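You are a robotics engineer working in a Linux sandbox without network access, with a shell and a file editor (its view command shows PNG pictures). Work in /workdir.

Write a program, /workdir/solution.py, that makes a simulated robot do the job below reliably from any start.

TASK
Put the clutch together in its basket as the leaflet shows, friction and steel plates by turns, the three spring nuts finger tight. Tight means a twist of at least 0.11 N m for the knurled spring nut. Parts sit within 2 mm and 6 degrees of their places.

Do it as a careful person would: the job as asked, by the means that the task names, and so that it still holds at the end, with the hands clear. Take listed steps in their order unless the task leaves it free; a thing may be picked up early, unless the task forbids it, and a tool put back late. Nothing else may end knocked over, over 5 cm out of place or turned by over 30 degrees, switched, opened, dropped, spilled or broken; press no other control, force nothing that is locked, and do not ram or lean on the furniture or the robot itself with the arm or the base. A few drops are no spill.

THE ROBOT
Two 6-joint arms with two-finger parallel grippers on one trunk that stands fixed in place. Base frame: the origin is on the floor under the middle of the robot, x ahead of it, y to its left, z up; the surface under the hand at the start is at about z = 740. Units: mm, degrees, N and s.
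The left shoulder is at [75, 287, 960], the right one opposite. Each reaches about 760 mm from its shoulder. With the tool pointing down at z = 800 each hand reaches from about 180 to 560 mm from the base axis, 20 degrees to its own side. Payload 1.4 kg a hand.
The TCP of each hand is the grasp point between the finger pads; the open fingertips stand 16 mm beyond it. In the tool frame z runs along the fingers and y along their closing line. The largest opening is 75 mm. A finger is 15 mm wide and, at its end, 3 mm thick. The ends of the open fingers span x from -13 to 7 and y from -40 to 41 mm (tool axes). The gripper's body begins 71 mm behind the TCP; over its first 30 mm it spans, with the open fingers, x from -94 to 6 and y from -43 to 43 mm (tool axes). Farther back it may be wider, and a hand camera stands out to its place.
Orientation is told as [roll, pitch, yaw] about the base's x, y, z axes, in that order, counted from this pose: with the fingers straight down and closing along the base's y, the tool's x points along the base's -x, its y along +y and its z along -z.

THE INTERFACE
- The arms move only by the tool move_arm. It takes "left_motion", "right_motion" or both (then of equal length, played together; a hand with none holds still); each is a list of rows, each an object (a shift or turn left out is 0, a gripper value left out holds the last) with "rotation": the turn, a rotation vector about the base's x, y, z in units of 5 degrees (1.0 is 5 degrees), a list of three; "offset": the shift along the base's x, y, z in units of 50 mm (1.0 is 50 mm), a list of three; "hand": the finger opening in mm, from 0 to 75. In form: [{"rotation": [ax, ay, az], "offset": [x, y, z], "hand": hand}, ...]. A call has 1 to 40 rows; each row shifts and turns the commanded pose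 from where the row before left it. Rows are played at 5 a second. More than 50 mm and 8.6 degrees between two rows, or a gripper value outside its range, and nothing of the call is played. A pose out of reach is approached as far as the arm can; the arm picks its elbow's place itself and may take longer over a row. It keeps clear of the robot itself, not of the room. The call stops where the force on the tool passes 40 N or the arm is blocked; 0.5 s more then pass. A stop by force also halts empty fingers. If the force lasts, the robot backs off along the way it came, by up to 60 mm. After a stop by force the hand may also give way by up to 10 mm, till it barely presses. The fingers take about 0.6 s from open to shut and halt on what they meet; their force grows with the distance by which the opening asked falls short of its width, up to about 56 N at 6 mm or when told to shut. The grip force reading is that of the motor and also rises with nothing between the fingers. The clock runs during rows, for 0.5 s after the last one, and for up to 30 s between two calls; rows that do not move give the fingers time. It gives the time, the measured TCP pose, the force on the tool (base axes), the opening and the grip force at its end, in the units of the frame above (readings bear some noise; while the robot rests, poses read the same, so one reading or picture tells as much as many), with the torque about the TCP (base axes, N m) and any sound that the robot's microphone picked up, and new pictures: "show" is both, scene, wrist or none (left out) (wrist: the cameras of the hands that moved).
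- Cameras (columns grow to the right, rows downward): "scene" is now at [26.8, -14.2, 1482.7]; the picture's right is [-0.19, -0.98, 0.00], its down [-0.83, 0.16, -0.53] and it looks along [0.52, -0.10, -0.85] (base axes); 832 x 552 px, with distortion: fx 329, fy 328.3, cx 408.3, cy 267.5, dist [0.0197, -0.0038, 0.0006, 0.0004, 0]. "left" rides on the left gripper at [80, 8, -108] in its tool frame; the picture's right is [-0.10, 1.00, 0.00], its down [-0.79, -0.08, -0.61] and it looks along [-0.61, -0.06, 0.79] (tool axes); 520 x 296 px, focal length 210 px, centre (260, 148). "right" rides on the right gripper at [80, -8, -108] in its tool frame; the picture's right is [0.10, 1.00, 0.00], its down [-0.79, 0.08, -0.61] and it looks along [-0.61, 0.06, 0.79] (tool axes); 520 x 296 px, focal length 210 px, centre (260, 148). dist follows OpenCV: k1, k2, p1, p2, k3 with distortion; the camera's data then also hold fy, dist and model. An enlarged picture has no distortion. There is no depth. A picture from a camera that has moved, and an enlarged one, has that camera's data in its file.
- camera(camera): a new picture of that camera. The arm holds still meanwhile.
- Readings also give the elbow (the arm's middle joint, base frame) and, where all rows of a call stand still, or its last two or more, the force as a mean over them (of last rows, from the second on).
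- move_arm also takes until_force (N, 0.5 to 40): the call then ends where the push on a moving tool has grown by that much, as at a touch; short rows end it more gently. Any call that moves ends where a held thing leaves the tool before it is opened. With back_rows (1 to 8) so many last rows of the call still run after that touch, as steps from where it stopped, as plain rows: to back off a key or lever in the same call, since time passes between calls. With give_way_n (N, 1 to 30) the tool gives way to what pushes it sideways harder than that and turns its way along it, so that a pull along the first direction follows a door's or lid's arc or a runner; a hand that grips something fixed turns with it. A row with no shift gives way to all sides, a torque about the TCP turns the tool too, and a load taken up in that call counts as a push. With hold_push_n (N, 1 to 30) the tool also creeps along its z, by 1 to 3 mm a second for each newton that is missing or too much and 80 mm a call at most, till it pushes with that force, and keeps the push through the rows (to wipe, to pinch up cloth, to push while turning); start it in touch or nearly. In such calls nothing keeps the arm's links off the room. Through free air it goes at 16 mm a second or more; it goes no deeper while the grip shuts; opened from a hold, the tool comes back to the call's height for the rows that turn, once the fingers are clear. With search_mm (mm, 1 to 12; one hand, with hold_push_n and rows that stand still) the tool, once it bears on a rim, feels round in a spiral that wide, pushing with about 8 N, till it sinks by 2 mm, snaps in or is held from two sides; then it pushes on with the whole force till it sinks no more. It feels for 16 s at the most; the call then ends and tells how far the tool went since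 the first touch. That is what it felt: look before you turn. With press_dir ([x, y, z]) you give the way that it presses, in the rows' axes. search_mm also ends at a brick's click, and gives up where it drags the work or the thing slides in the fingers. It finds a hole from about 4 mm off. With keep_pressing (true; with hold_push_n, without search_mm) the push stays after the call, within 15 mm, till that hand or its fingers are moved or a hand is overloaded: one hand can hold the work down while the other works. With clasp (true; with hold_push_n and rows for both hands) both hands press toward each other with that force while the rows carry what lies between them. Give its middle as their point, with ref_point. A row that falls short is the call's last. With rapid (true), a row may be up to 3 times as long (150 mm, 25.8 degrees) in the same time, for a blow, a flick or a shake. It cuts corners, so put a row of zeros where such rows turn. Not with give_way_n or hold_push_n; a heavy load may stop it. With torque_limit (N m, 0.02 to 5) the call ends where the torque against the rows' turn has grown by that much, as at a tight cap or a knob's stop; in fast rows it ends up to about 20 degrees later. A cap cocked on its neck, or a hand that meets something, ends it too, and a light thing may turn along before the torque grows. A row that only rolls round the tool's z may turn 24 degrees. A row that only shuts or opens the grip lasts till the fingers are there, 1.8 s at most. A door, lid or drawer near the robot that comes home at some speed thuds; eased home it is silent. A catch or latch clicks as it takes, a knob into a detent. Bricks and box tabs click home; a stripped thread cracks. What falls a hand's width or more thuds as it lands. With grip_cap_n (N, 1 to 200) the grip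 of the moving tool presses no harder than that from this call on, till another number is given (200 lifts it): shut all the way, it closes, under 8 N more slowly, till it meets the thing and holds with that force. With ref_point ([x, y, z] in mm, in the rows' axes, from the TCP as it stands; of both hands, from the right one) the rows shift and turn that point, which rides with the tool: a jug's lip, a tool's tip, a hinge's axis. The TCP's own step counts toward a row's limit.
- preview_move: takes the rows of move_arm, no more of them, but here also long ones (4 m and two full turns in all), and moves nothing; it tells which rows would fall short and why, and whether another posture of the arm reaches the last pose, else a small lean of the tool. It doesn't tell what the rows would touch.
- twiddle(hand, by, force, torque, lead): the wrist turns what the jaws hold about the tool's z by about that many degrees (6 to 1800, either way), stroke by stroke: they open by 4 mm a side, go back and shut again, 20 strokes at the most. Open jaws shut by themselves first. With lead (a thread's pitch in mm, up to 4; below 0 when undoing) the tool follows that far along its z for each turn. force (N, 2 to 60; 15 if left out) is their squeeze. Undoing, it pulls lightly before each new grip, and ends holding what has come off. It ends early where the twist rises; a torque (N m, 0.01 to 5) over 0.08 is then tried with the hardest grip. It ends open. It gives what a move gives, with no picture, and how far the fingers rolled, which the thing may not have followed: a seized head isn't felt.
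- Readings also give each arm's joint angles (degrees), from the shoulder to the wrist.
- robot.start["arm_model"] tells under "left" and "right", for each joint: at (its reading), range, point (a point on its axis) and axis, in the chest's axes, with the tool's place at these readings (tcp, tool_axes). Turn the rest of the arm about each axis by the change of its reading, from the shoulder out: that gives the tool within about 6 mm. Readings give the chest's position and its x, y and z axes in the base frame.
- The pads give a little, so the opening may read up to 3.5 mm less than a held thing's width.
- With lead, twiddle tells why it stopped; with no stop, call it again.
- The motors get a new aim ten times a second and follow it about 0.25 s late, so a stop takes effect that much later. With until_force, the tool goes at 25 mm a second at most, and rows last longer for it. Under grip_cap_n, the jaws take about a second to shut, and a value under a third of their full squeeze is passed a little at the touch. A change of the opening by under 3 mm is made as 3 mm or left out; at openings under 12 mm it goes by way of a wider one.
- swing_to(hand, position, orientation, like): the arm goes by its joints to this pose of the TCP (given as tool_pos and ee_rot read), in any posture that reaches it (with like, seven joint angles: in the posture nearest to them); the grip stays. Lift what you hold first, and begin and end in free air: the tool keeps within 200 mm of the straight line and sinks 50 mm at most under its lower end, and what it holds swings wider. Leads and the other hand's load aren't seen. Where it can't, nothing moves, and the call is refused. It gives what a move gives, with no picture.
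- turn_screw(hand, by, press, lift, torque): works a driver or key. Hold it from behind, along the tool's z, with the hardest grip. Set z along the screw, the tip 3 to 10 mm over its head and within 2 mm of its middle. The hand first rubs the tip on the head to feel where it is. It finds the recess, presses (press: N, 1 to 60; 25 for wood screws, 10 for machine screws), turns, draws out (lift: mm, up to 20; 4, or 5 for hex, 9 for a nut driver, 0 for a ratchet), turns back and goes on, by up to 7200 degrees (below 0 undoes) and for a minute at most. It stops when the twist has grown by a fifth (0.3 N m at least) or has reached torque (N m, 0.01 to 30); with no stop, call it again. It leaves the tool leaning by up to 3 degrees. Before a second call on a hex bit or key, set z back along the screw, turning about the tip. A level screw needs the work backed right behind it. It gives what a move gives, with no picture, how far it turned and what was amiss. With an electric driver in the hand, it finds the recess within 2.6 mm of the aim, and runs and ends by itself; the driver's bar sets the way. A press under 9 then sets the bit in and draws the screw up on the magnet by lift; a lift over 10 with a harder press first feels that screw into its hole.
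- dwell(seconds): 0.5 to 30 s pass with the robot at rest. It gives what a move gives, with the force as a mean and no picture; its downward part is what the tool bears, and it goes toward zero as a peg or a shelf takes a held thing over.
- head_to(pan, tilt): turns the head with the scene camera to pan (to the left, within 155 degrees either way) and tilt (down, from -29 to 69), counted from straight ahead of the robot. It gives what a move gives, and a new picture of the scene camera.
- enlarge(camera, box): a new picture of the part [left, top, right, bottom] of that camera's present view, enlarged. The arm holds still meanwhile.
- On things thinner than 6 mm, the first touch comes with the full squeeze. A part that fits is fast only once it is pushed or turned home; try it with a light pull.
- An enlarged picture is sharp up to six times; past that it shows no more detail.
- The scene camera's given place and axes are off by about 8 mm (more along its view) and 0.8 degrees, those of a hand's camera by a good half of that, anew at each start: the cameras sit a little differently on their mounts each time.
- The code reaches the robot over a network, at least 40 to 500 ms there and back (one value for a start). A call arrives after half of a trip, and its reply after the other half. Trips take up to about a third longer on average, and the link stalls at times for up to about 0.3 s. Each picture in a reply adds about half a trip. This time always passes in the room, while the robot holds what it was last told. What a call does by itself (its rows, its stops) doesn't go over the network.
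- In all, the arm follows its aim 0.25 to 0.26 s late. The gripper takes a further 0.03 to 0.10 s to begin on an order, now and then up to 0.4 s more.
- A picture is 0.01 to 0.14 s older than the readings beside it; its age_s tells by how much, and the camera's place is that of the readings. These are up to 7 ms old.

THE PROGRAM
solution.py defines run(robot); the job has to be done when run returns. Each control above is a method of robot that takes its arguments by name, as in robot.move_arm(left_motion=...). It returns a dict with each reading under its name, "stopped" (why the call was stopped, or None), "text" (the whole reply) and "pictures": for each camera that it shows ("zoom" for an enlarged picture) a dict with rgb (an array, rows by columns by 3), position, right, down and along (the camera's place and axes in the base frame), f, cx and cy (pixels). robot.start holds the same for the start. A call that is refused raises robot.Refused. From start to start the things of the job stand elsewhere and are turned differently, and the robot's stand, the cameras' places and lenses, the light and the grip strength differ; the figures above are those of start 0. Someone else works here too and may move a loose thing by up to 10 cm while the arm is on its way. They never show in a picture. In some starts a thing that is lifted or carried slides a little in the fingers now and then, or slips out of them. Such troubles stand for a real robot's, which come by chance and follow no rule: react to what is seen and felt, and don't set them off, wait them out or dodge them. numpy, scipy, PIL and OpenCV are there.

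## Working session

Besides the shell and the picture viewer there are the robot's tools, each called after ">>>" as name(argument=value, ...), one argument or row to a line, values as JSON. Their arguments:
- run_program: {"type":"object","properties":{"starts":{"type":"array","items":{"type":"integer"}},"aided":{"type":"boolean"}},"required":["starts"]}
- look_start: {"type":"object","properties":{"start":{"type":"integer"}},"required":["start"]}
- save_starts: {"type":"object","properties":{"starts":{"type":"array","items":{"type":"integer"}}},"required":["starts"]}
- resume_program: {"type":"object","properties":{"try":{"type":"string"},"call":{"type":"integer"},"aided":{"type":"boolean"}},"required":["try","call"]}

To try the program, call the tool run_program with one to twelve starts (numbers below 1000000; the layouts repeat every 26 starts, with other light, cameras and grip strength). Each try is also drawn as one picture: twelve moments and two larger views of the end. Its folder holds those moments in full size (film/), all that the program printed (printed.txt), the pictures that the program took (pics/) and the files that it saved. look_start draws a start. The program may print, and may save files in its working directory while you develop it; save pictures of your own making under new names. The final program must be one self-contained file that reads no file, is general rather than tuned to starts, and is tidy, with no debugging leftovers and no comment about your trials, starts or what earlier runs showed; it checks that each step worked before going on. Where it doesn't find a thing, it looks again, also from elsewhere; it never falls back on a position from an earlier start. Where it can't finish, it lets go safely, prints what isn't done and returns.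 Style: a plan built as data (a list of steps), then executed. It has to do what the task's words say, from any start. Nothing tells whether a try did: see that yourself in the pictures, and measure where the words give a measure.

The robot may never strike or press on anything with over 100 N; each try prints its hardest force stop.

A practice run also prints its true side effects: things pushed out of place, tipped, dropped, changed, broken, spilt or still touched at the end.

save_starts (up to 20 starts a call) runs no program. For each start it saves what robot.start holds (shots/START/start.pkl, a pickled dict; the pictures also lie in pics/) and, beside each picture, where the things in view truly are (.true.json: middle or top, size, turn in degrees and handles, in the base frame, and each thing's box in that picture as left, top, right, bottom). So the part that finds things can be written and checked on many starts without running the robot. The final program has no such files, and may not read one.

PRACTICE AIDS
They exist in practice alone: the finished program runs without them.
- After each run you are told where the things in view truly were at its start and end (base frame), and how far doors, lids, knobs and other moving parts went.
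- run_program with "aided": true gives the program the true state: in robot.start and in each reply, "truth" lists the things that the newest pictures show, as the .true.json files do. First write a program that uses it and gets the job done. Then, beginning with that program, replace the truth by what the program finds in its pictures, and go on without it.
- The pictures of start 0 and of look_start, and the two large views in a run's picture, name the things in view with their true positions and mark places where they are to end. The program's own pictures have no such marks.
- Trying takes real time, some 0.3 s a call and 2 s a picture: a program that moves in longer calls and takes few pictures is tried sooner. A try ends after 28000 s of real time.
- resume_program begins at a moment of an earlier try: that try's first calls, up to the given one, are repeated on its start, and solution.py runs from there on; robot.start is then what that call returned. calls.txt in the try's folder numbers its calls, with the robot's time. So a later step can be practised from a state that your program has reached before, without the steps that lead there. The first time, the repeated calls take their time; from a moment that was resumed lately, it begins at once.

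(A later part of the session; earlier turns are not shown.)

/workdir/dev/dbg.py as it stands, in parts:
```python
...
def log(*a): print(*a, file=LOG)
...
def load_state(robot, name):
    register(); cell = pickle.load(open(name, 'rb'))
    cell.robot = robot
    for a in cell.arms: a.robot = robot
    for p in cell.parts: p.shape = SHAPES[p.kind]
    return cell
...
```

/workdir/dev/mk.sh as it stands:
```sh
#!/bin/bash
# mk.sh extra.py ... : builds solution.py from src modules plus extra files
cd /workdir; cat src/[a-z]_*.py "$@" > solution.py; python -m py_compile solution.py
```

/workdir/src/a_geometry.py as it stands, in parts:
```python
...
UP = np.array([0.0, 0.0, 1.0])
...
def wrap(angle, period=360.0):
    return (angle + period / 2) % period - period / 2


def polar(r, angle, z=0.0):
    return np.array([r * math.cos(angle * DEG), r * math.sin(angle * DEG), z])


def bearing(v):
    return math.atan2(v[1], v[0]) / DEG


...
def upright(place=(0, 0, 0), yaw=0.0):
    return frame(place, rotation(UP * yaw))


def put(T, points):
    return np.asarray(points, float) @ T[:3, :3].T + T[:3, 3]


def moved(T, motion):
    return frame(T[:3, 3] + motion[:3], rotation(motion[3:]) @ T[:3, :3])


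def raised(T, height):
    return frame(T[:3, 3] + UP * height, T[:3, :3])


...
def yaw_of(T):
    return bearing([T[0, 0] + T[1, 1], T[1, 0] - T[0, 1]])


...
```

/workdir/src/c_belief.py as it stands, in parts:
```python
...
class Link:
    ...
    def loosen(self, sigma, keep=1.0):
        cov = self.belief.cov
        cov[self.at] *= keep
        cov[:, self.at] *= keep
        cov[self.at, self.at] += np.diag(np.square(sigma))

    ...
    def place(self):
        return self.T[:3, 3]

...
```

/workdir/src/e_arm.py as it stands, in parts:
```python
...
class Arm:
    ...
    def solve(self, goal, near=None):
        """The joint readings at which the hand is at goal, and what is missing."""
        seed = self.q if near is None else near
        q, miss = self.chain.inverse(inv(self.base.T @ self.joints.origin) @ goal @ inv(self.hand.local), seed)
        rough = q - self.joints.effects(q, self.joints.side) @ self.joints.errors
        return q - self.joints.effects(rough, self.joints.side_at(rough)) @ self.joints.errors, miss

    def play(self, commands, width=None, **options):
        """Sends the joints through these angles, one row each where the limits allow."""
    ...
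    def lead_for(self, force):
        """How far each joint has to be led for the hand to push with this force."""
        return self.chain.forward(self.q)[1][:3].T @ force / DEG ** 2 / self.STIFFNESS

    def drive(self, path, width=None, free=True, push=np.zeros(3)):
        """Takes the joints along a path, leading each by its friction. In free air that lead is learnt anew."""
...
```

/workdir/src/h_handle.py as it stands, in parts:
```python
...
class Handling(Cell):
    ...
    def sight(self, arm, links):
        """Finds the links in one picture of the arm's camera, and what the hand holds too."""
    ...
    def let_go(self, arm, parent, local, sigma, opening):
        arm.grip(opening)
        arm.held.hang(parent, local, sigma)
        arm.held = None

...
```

>>> resume_program(
  try="015_start4",
  call=106,
  aided=true,
)

```text
start 4: the program ran to its end; ended at 218 s after 97 calls; force stops 0; side effects: cl nut2 is still touched; picture: runs/016_start4/film.png
truly, at the start (base frame, mm): clutch hub middle [580.0, 55.0, 775.0], turned -90.0 degrees; friction plate middle [580.0, 205.0, 760.0], turned -90.0 degrees; steel clutch plate middle [580.0, -255.0, 759.0], turned -90.0 degrees; friction plate middle [415.0, 205.0, 760.0], turned -90.0 degrees; steel clutch plate middle [580.0, -405.0, 759.0], turned -90.0 degrees; friction plate middle [415.0, 55.0, 760.0], turned -90.0 degrees; pressure plate middle [382.0, -440.0, 759.0], turned -172.0 degrees; clutch spring middle [450.0, -190.0, 759.0], turned -90.0 degrees; clutch spring middle [488.0, -225.0, 759.0], turned -79.0 degrees; clutch spring middle [453.0, -277.0, 759.0], turned 37.0 degrees; knurled spring nut middle [428.0, -152.0, 755.0], turned -176.0 degrees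; knurled spring nut middle [411.0, -255.0, 755.0], turned 87.0 degrees; knurled spring nut middle [343.0, -313.0, 755.0], turned 14.0 degrees; clutch parts board middle [495.0, -100.0, 749.0], turned -90.0 degrees; clutch basket middle [565.0, -100.0, 778.0], turned -90.0 degrees
truly, at the end (base frame, mm): clutch hub middle [565.0, -100.0, 811.0], turned -93.0 degrees; friction plate middle [580.0, 205.0, 760.0], turned -90.0 degrees; steel clutch plate middle [580.0, -255.0, 759.0], turned -90.0 degrees; friction plate middle [415.0, 205.0, 760.0], turned -90.0 degrees; steel clutch plate middle [580.0, -405.0, 759.0], turned -90.0 degrees; friction plate middle [415.0, 55.0, 760.0], turned -90.0 degrees; pressure plate middle [382.0, -440.0, 759.0], turned -172.0 degrees; clutch spring middle [450.0, -190.0, 759.0], turned -90.0 degrees; clutch spring middle [488.0, -225.0, 759.0], turned -79.0 degrees; clutch spring middle [453.0, -277.0, 759.0], turned 37.0 degrees; knurled spring nut middle [428.0, -152.0, 755.0], turned -176.0 degrees; knurled spring nut middle [411.0, -255.0, 755.0], turned 87.0 degrees; knurled spring nut middle [553.0, -119.0, 838.0], turned -165.0 degrees; clutch basket middle [565.0, -100.0, 778.0], turned -90.0 degrees; clutch parts board middle [495.0, -100.0, 749.0], turned -90.0 degrees; leaflet middle [805.0, -345.0, 873.0], turned -89.0 degrees
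```

```bash
cd /workdir/runs/016_start4; grep -v '^fit' log.txt | cut -c1-260
```

```text
LOOK down [-2.09 -0.44 51.2 ] lean 0.5 hand [-6.41 -1.87 23.13] 105.0 [([565.0, -101.0, 811.0], -90.0, 0), ([551.0, -121.0, 843.0], 60.0, 0)] [-2.2, -1.3, 4.0] [0.0, 0.17, 0.04] 16.4
LOOK wiggle [-0.21  0.02 48.35] lean 0.3 hand [-4.68 -1.37 20.27] 105.3 [([564.0, -100.0, 811.0], -90.0, 0), ([553.0, -120.0, 840.0], 60.0, 0)] [-2.8, -1.0, 2.0] [-0.17, 0.18, 0.03] 16.4
LOOK first [-0.21  0.13 48.21] lean 0.1 hand [-4.62  1.67 20.17] 70.8 [([564.0, -100.0, 811.0], -90.0, 0), ([553.0, -120.0, 840.0], 26.0, 0)] [-6.3, -3.9, 2.0] [0.15, 0.13, 0.09] 16.4
LOOK open [-0.22  0.14 48.3 ] lean 0.1 hand [-4.67  1.74 20.53] 70.9 [([564.0, -100.0, 811.0], -90.0, 0), ([553.0, -120.0, 840.0], 26.0, 0)] [-3.3, -2.7, -1.1] [0.03, -0.05, 0.01] 28.2
LOOK back [-0.15  0.09 48.23] lean 0.1 hand [-4.57 -3.12 22.14] 140.2 [([564.0, -100.0, 811.0], -90.0, 0), ([553.0, -120.0, 840.0], 26.0, 0)] [-5.9, -0.7, -0.2] [-0.03, -0.03, -0.04] 28.2
LOOK turned [-0.99  0.63 48.32] lean 0.4 hand [-5.74  2.43 21.91] 71.3 [([565.0, -100.0, 811.0], -91.0, 0), ([553.0, -119.0, 839.0], -42.0, 0)] [-8.0, -4.3, 1.0] [0.1, -0.01, 0.07] 17.1
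LOOK open [-0.96  0.6  48.4 ] lean 0.1 hand [-5.75  2.43 22.25] 71.2 [([565.0, -100.0, 811.0], -91.0, 0), ([553.0, -119.0, 839.0], -42.0, 0)] [-4.4, -2.8, -2.0] [0.05, -0.05, 0.01] 27.9
LOOK back [-0.51  0.45 48.17] lean 0.3 hand [-3.38 -2.47 21.26] 140.3 [([565.0, -100.0, 811.0], -91.0, 0), ([553.0, -119.0, 839.0], -42.0, 0)] [-4.1, 0.1, -0.4] [-0.04, -0.03, -0.15] 27.9
LOOK turned [-0.18  0.28 47.85] lean 0.1 hand [-4.3   1.65 21.06] 71.1 [([565.0, -100.0, 811.0], -91.0, 0), ([554.0, -120.0, 839.0], -111.0, 0)] [-4.6, -3.5, 1.4] [0.1, -0.03, 0.05] 17.1
LOOK open [-0.29  0.27 47.88] lean 0.2 hand [-4.57  1.68 21.21] 71.0 [([565.0, -100.0, 811.0], -91.0, 0), ([553.0, -120.0, 839.0], -111.0, 0)] [-4.5, -2.3, -0.8] [0.02, -0.01, 0.02] 28.2
LOOK back [-0.27  0.25 47.87] lean 0.1 hand [-3.03 -3.12 21.35] 140.1 [([565.0, -100.0, 811.0], -91.0, 0), ([553.0, -120.0, 839.0], -111.0, 0)] [-12.1, -3.0, -1.4] [-0.03, -0.12, -0.09] 28.2
LOOK turned [-0.54  0.37 47.81] lean 0.2 hand [-4.77  1.77 20.76] 71.1 [([565.0, -101.0, 811.0], -92.0, 0), ([553.0, -120.0, 839.0], 179.0, 0)] [-0.3, -1.6, 3.0] [0.05, -0.11, 0.09] 16.7
LOOK open [-0.58  0.23 47.8 ] lean 0.4 hand [-4.72  1.72 20.95] 71.2 [([565.0, -101.0, 811.0], -92.0, 0), ([553.0, -120.0, 839.0], 179.0, 0)] [-5.8, -3.5, -1.4] [0.02, -0.03, -0.03] 27.9
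LOOK back [-0.37  0.17 47.71] lean 0.4 hand [-3.87 -3.44 20.99] 140.3 [([565.0, -101.0, 811.0], -92.0, 0), ([553.0, -120.0, 839.0], 179.0, 0)] [-3.9, 0.1, -0.7] [-0.01, -0.05, -0.05] 27.9
LOOK turned [-0.45  0.4  47.5 ] lean 0.2 hand [-4.84  1.92 20.65] 71.0 [([565.0, -100.0, 811.0], -92.0, 0), ([553.0, -119.0, 839.0], 111.0, 0)] [1.1, -0.9, 1.9] [0.12, -0.07, 0.08] 17.1
LOOK open [-0.54  0.43 47.61] lean 0.0 hand [-4.92  1.77 20.72] 71.1 [([565.0, -100.0, 811.0], -92.0, 0), ([553.0, -119.0, 839.0], 111.0, 0)] [-3.3, -1.5, -0.6] [0.01, -0.01, 0.02] 27.9
LOOK back [-0.38  0.36 47.55] lean 0.2 hand [-3.73 -2.97 19.69] 140.2 [([565.0, -100.0, 811.0], -92.0, 0), ([553.0, -119.0, 839.0], 111.0, 0)] [-12.6, -2.3, -0.3] [-0.07, -0.08, -0.14] 27.9
LOOK turned [-0.29  0.37 47.18] lean 0.2 hand [-4.75  1.89 19.37] 70.8 [([565.0, -100.0, 811.0], -92.0, 0), ([553.0, -119.0, 839.0], 42.0, 0)] [-10.1, -5.6, 0.0] [0.07, -0.14, 0.13] 17.1
LOOK open [-0.42  0.45 47.2 ] lean 0.2 hand [-4.78  1.88 19.4 ] 70.8 [([565.0, -100.0, 811.0], -92.0, 0), ([553.0, -119.0, 839.0], 42.0, 0)] [-2.9, 0.1, 0.0] [0.0, -0.02, 0.02] 28.2
LOOK back [-0.48  0.48 47.29] lean 0.2 hand [-3.26 -3.94 19.21] 140.3 [([565.0, -100.0, 811.0], -92.0, 0), ([553.0, -119.0, 839.0], 42.0, 0)] [-12.5, -2.6, -1.0] [-0.02, -0.14, -0.11] 28.2
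LOOK turned [-0.72  0.41 47.27] lean 0.5 hand [-5.2   1.92 18.9 ] 70.8 [([565.0, -100.0, 811.0], -92.0, 0), ([553.0, -120.0, 839.0], -27.0, 0)] [-11.7, -7.1, 0.6] [0.0, -0.08, 0.1] 17.1
LOOK open [-0.79  0.41 47.32] lean 0.2 hand [-5.15  1.95 18.88] 70.9 [([565.0, -100.0, 811.0], -92.0, 0), ([553.0, -119.0, 839.0], -27.0, 0)] [-1.6, -1.6, 0.6] [0.01, -0.02, 0.0] 27.9
LOOK back [-0.58  0.31 47.19] lean 0.2 hand [-3.34 -3.32 20.14] 140.3 [([565.0, -100.0, 811.0], -92.0, 0), ([553.0, -119.0, 839.0], -27.0, 0)] [-1.5, -0.8, -1.3] [-0.04, -0.05, -0.09] 27.9
LOOK turned [-0.56  0.46 46.95] lean 0.2 hand [-4.92  1.95 19.46] 70.7 [([565.0, -100.0, 811.0], -93.0, 0), ([553.0, -119.0, 838.0], -96.0, 0)] [-8.6, -3.7, 0.7] [0.05, -0.1, 0.1] 16.7
LOOK open [-0.63  0.44 46.97] lean 0.3 hand [-4.88  1.91 19.45] 70.8 [([565.0, -100.0, 811.0], -93.0, 0), ([553.0, -119.0, 838.0], -96.0, 0)] [1.2, 1.4, 0.5] [-0.03, -0.01, 0.02] 27.9
LOOK back [-0.57  0.41 46.94] lean 0.3 hand [-4.71 -3.59 20.39] 140.1 [([565.0, -100.0, 811.0], -93.0, 0), ([553.0, -119.0, 838.0], -96.0, 0)] [-12.2, -3.4, -0.4] [-0.05, -0.14, -0.1] 27.9
LOOK turned [-1.24  0.54 47.08] lean 0.1 hand [-5.94  2.29 19.74] 70.9 [([565.0, -100.0, 811.0], -93.0, 0), ([553.0, -119.0, 838.0], -165.0, 0)] [0.3, 0.9, 1.6] [0.1, -0.02, 0.07] 17.1
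```

```bash
cd /workdir; cat > dev/x6.py <<'E'
def run(robot):
    t0 = time.time()
    cell = load_state(robot, '/workdir/runs/015_start4/nut.pkl'); L, R = cell.arms; arm = R
    nut = arm.held; basket, hub = [[p for p in cell.parts if p.kind == k][0] for k in ('basket', 'hub')]
    axis = lambda: put(hub.T, cell.seat[:3, 3])
    def look(tag):
        if arm.held is None: nut.loosen([.3, .3, 2, .3, .3, 0]); hub.loosen([.3, .3, .1, .3, .3, 1.5])
        try: cell.sight(arm, [basket, hub] + [nut] * (arm.held is None))
        except Mishap as e: log(e)
        t = [t for t in robot.camera(camera='right')['truth'] if 'nut' in t['name'] and t['centre'][2] > 790 or 'hub' in t['name']]
        log('LOOK', tag, (inv(hub.T) @ nut.T)[:3, 3] - cell.seat[:3, 3] * [1, 1, 0], 'hand', arm.hand.place - axis(), '%.1f' % bearing(arm.hand.T[:3, 1]), [(a['centre'], a['yaw'], a['tilt']) for a in t], arm.reading['right_contact_force'], arm.reading['right_moment'], arm.width, 'clock', arm.reading['clock'], 'real %.0f' % (time.time() - t0))
    def path_of(goals):
        path = [arm.q]
        for g in goals: path.append(arm.solve(g, path[-1])[0])
        return path[1:]
    T = hub.T @ cell.seat @ inv(nut.local)
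    arm.drive(path_of([raised(T, z) for z in (5, 4, 3, 2, 1, 0, 0, 0)]), free=False, push=-UP * 1.0)
    arm.drive(path_of([moved(T, np.r_[polar(1.5, 60 * i), 0, 0, 0]) for i in range(12)] + [T]), free=False, push=-UP * 2.5)
    look('wiggle')
    grip = inv(nut.local)
    def at(a): return upright([*axis()[:2], nut.place[2]], yaw0 + a) @ grip
    yaw0 = yaw_of(nut.T)
    arm.drive(path_of([at(a) for a in np.linspace(0, -35, 7)]), free=False, push=-UP * 2.5)
    arm.drive([arm.q], free=False)
    cell.let_go(arm, hub, inv(hub.T) @ nut.T, [.5, .5, 1, 2, 2, 0], 24)
    arm.drive(path_of([at(a) for a in np.linspace(-35, 0, 7)]))
    look('open')
    for k in range(16):
        T = raised(at(0), -3); side = T[:3, 1]; ahead = np.cross(side, UP)
        commands, before = [], arm.q
        F = 2.5
        cycle = [(-7, 1), (-3.5, 1), (0, 1), (3.5, 1), (7, 1), (7, -1), (3.5, -1), (0, -1), (-3.5, -1), (-7, -1)]
        way = np.zeros(6)
        for x, s in cycle * 3 + [(-4, 0), (0, 0)]:
            q = arm.solve(moved(T, np.r_[ahead * x - side * s * 3, 0, 0, 0]), before)[0]
            way = np.where(np.abs(q - before) > 0.005, np.sign(q - before), way)
            commands.append(q + arm.bias + arm.friction * way + arm.lead_for(-side * s * F)); before = q
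        arm.play(commands)
        look('rolled')
    for force in (8, 8, 15, 15, 25, 25, 40, 200):
        arm.drive(path_of([at(a) for a in np.linspace(wrap(bearing(arm.hand.T[:3, 1]) - bearing(at(0)[:3, 1])), 25, 9)]))
        arm.grip(0, force)
        p = path_of([at(a) for a in np.linspace(25, -15, 9)])
        arm.drive(p, free=False, push=-UP * 1.0)
        log('force', force, 'short', p[-1] - arm.q, arm.reading['right_gripper_force'])
        look('turned')
        arm.grip(26)
E
dev/mk.sh dev/dbg.py dev/x6.py
```

```text
(no output)
```

>>> resume_program(
  try="015_start4",
  call=106,
  aided=true,
)

```text
start 4: the program ran to its end; ended at 321 s after 106 calls; force stops 0; side effects: none; picture: runs/017_start4/film.png
truly, at the start (base frame, mm): clutch hub middle [580.0, 55.0, 775.0], turned -90.0 degrees; friction plate middle [580.0, 205.0, 760.0], turned -90.0 degrees; steel clutch plate middle [580.0, -255.0, 759.0], turned -90.0 degrees; friction plate middle [415.0, 205.0, 760.0], turned -90.0 degrees; steel clutch plate middle [580.0, -405.0, 759.0], turned -90.0 degrees; friction plate middle [415.0, 55.0, 760.0], turned -90.0 degrees; pressure plate middle [382.0, -440.0, 759.0], turned -172.0 degrees; clutch spring middle [450.0, -190.0, 759.0], turned -90.0 degrees; clutch spring middle [488.0, -225.0, 759.0], turned -79.0 degrees; clutch spring middle [453.0, -277.0, 759.0], turned 37.0 degrees; knurled spring nut middle [428.0, -152.0, 755.0], turned -176.0 degrees; knurled spring nut middle [411.0, -255.0, 755.0], turned 87.0 degrees; knurled spring nut middle [343.0, -313.0, 755.0], turned 14.0 degrees; clutch parts board middle [495.0, -100.0, 749.0], turned -90.0 degrees; clutch basket middle [565.0, -100.0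, 778.0], turned -90.0 degrees
truly, at the end (base frame, mm): clutch hub middle [565.0, -100.0, 811.0], turned -93.0 degrees; friction plate middle [580.0, 205.0, 760.0], turned -90.0 degrees; steel clutch plate middle [580.0, -255.0, 759.0], turned -90.0 degrees; friction plate middle [415.0, 205.0, 760.0], turned -90.0 degrees; steel clutch plate middle [580.0, -405.0, 759.0], turned -90.0 degrees; friction plate middle [415.0, 55.0, 760.0], turned -90.0 degrees; clutch spring middle [450.0, -190.0, 759.0], turned -90.0 degrees; clutch spring middle [488.0, -225.0, 759.0], turned -79.0 degrees; clutch spring middle [453.0, -277.0, 759.0], turned 37.0 degrees; knurled spring nut middle [428.0, -152.0, 755.0], turned -176.0 degrees; knurled spring nut middle [411.0, -255.0, 755.0], turned 87.0 degrees; knurled spring nut middle [578.0, -114.0, 800.0], turned -66.0 degrees; clutch basket middle [565.0, -100.0, 778.0], turned -90.0 degrees; clutch parts board middle [495.0, -100.0, 749.0], turned -90.0 degrees; leaflet middle [805.0, -345.0, 873.0], turned -89.0 degrees
```

```bash
cd /workdir/runs/017_start4; grep -v '^fit' log.txt | cut -c1-260
```

```text
LOOK wiggle [-2.13  0.53 51.2 ] hand [-6.53 -0.91 23.18] 105.2 [([565.0, -101.0, 811.0], -90.0, 0), ([551.0, -120.0, 843.0], 60.0, 0)] [2.0, 0.2, 3.1] [-0.04, 0.13, 0.0] 16.4 clock 125.6 real 23
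LOOK open [-1.49  1.9  49.49] hand [-4.33 -0.33 20.17] 105.5 [([565.0, -100.0, 811.0], -89.0, 0), ([580.0, -111.0, 800.0], -70.0, 37)] [10.7, 5.2, -0.6] [-0.06, 0.04, -0.12] 24.2 clock 132.2 real 40
LOOK rolled [-1.55  1.98 48.4 ] hand [-4.64  3.03 22.86] 106.1 [([564.0, -100.0, 811.0], -89.0, 0), ([579.0, -111.0, 800.0], -71.0, 37)] [-11.2, -4.3, -1.8] [0.11, -0.06, 0.1] 24.2 clock 139.6 real 54
LOOK rolled [-1.45  1.6  47.64] hand [-4.53  1.63 19.76] 105.9 [([564.0, -100.0, 811.0], -91.0, 0), ([579.0, -112.0, 800.0], -73.0, 39)] [-8.4, -2.6, -0.7] [0.11, -0.07, 0.0] 24.2 clock 146.9 real 78
LOOK rolled [-1.62  1.81 47.52] hand [-6.14  3.16 20.09] 105.8 [([565.0, -100.0, 811.0], -91.0, 0), ([579.0, -112.0, 800.0], -75.0, 41)] [-7.1, -1.7, -0.4] [0.09, -0.1, 0.02] 24.2 clock 154.4 real 102
LOOK rolled [-1.78  1.83 47.34] hand [-7.25  2.91 19.34] 106.1 [([565.0, -100.0, 811.0], -91.0, 0), ([579.0, -112.0, 800.0], -73.0, 42)] [-6.1, -1.9, 0.0] [0.09, -0.08, 0.0] 24.2 clock 161.8 real 125
LOOK rolled [-1.66  1.47 47.73] hand [-5.41  0.38 20.94] 105.7 [([564.0, -100.0, 811.0], -91.0, 0), ([579.0, -112.0, 800.0], -72.0, 42)] [-8.7, -2.9, 0.0] [0.11, -0.11, -0.02] 24.2 clock 169.2 real 149
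LOOK rolled [-1.86  1.72 47.59] hand [-7.25  2.87 18.49] 105.8 [([565.0, -100.0, 811.0], -90.0, 0), ([579.0, -112.0, 800.0], -68.0, 42)] [-12.3, -4.0, 0.0] [0.08, -0.09, -0.02] 24.2 clock 176.6 real 173
LOOK rolled [-1.95  2.05 47.23] hand [-7.1   2.58 20.27] 105.7 [([565.0, -100.0, 811.0], -89.0, 0), ([580.0, -112.0, 800.0], -67.0, 43)] [-6.8, -0.3, -0.1] [0.08, -0.04, -0.03] 24.2 clock 183.9 real 197
LOOK rolled [-1.63  2.01 44.31] hand [-4.88  1.29 19.79] 105.7 [([565.0, -100.0, 811.0], -90.0, 0), ([579.0, -112.0, 800.0], -66.0, 44)] [-6.6, -2.4, 0.3] [0.07, -0.07, 0.01] 24.2 clock 191.3 real 219
LOOK rolled [-1.37  1.71 42.6 ] hand [-5.66  0.75 15.65] 105.8 [([565.0, -100.0, 811.0], -91.0, 0), ([578.0, -113.0, 800.0], -66.0, 45)] [-8.5, -2.4, -0.2] [0.11, -0.08, -0.03] 24.2 clock 198.7 real 244
LOOK rolled [-1.53  1.94 41.79] hand [-6.7   1.61 15.38] 105.8 [([564.0, -100.0, 811.0], -91.0, 0), ([578.0, -113.0, 800.0], -66.0, 45)] [-7.4, -2.3, 0.1] [0.1, -0.06, -0.03] 24.2 clock 206.0 real 269
LOOK rolled [-1.37  1.9  41.99] hand [-6.28  1.11 13.08] 105.8 [([564.0, -100.0, 811.0], -91.0, 0), ([578.0, -113.0, 800.0], -65.0, 46)] [-10.7, -5.3, -0.7] [0.13, -0.09, 0.07] 24.2 clock 213.3 real 293
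LOOK rolled [-1.28  1.87 41.03] hand [-6.88  1.37 12.64] 106.1 [([565.0, -100.0, 811.0], -91.0, 0), ([578.0, -113.0, 800.0], -65.0, 46)] [-9.5, -4.0, 0.1] [0.11, -0.13, 0.12] 24.2 clock 220.7 real 317
LOOK rolled [-1.32  2.11 41.47] hand [-7.7   2.53 11.2 ] 106.0 [([565.0, -100.0, 811.0], -91.0, 0), ([578.0, -113.0, 800.0], -64.0, 47)] [-12.2, -3.9, -0.9] [0.11, -0.1, 0.0] 24.2 clock 228.0 real 341
LOOK rolled [-1.14  1.92 41.25] hand [-6.27  1.13 12.39] 106.0 [([565.0, -100.0, 811.0], -91.0, 0), ([578.0, -113.0, 800.0], -64.0, 47)] [-5.7, -2.5, 2.1] [0.05, 0.0, 0.07] 24.2 clock 235.3 real 365
LOOK rolled [-1.24  2.37 41.16] hand [-6.85  2.76 13.87] 106.0 [([565.0, -100.0, 811.0], -90.0, 0), ([578.0, -113.0, 800.0], -64.0, 47)] [-6.6, -2.1, -0.8] [0.09, -0.05, 0.03] 24.2 clock 242.9 real 389
LOOK rolled [-1.23  2.4  41.12] hand [-5.77  2.79 14.55] 106.1 [([565.0, -100.0, 811.0], -91.0, 0), ([578.0, -113.0, 800.0], -64.0, 46)] [-7.6, -2.1, 0.1] [0.07, -0.06, 0.02] 24.2 clock 250.3 real 413
force 8 short [-0.16  0.07 -0.09 -0.05  0.21  0.41] 9.1
LOOK turned [-0.83  2.79 42.45] hand [-5.11 -0.19 13.16] 90.8 [([565.0, -101.0, 811.0], -92.0, 0), ([578.0, -114.0, 800.0], -65.0, 46)] [-0.8, -1.1, 0.1] [0.07, -0.06, 0.12] 5.3 clock 258.2 real 432
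force 8 short [ 0.04  0.02 -0.12 -0.05  0.59  0.52] 9.5
LOOK turned [-0.67  2.7  42.82] hand [-5.29 -0.17 14.78] 90.9 [([565.0, -100.0, 811.0], -92.0, 0), ([578.0, -114.0, 800.0], -65.0, 46)] [-7.1, -3.7, 1.2] [0.04, -0.1, 0.08] 5.3 clock 267.6 real 452
force 15 short [-0.1  -0.08  0.23 -0.41  0.28  0.44] 17.2
LOOK turned [-0.46  2.62 42.81] hand [-5.52 -0.01 14.97] 90.9 [([565.0, -100.0, 811.0], -93.0, 0), ([578.0, -114.0, 800.0], -66.0, 46)] [4.1, 1.2, -0.2] [0.04, 0.01, 0.16] 4.7 clock 276.7 real 473
force 15 short [ 0.03  0.   -0.05 -0.    0.54  0.54] 17.1
LOOK turned [-0.2   2.44 43.14] hand [-4.78 -0.11 15.3 ] 90.8 [([565.0, -100.0, 811.0], -93.0, 0), ([578.0, -114.0, 800.0], -66.0, 47)] [-5.1, -3.4, -0.3] [0.07, -0.05, 0.06] 5.0 clock 286.0 real 495
force 25 short [ 0.03 -0.11 -0.17 -0.04  0.42  0.78] 23.6
LOOK turned [ 0.01  2.39 42.92] hand [-5.86 -0.16 13.81] 91.2 [([565.0, -100.0, 811.0], -93.0, 0), ([578.0, -114.0, 800.0], -66.0, 47)] [-10.7, -5.9, -0.2] [0.09, -0.09, 0.15] 4.7 clock 294.8 real 516
force 25 short [-0.03 -0.17 -0.04  0.03  0.45  0.78] 24.1
LOOK turned [ 0.05  1.94 43.36] hand [-5.48  0.02 13.74] 91.1 [([565.0, -100.0, 811.0], -93.0, 0), ([578.0, -114.0, 800.0], -66.0, 47)] [-7.1, -2.8, 0.2] [0.05, -0.03, 0.12] 4.7 clock 303.4 real 536
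force 40 short [-0.12 -0.49  0.94 -0.89  0.18  0.98] 33.4
LOOK turned [-0.08  1.41 42.94] hand [-4.58  0.15 15.33] 91.3 [([565.0, -100.0, 811.0], -93.0, 0), ([578.0, -114.0, 800.0], -66.0, 46)] [2.9, 0.0, 0.3] [0.07, -0.08, 0.16] 4.7 clock 311.9 real 556
force 200 short [-0.14 -0.17  0.16 -0.12  0.17  1.22] 56.5
LOOK turned [-0.21  1.12 43.86] hand [-4.81  0.06 14.57] 91.5 [([565.0, -100.0, 811.0], -93.0, 0), ([578.0, -114.0, 800.0], -66.0, 46)] [-6.4, -4.8, -0.8] [-0.03, -0.08, 0.21] 4.3 clock 319.4 real 573
```

```bash
cd /workdir/runs; for d in 011_start4 012_start0 012_start4 014_start4 015_start4 016_start4 017_start4; do echo $d $(tail -1 $d/calls.txt); ls -l --time-style=full-iso $d/f001.jpg $(ls $d/f[0-9]*.jpg | tail -1) $d/film.png | awk '{print $7,$9}'; done; nproc; uptime; ps aux --sort=-%cpu | head -5
```

```text
011_start4 169 181.8 s enlarge
04:41:53.914660834 011_start4/f001.jpg
04:44:51.833963332 011_start4/f081.jpg
00:00:00.000000000 011_start4/film.png
012_start0 210 354.2 s enlarge
04:46:31.513262128 012_start0/f001.jpg
04:54:14.744761477 012_start0/f099.jpg
00:00:00.000000000 012_start0/film.png
012_start4 399 484.1 s move_arm
04:46:31.009811180 012_start4/f001.jpg
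04:58:35.428475642 012_start4/f165.jpg
00:00:00.000000000 012_start4/film.png
014_start4 95 121.2 s dwell
05:33:41.152088132 014_start4/f001.jpg
05:36:19.333937222 014_start4/f038.jpg
00:00:00.000000000 014_start4/film.png
015_start4 106 120.1 s dwell
05:43:32.997955513 015_start4/f001.jpg
05:45:24.880566728 015_start4/f050.jpg
00:00:00.000000000 015_start4/film.png
016_start4 203 218.1 s camera
05:48:06.729967059 016_start4/f001.jpg
05:52:03.768973885 016_start4/f038.jpg
00:00:00.000000000 016_start4/film.png
017_start4 212 320.9 s move_arm
06:01:18.832037036 017_start4/f001.jpg
06:10:29.385683243 017_start4/f027.jpg
00:00:00.000000000 017_start4/film.png
2
 06:11:33 up  2:58,  0 users,  load average: 0.00, 0.00, 0.00
USER       PID %CPU %MEM    VSZ   RSS TTY      STAT START   TIME COMMAND
root         1  0.2  0.3  65040 13180 ?        S<Ll 03:13   0:24 /process_api --firecracker-init --addr 0.0.0.0:2024 --max-ws-buffer-size 32768 --block-local-connections --log-vsock-port 5002 --control-vsock-port 5001 --listen-vsock-port 2024 --tcp-readiness-only --auth-required
root      3004  0.2  0.0      0     0 ?        I    06:00   0:01 [kdamond.0]
root      2164  0.0  0.0      0     0 ?        I    04:41   0:00 [kworker/1:1-cgroup_pidlist_destroy]
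```

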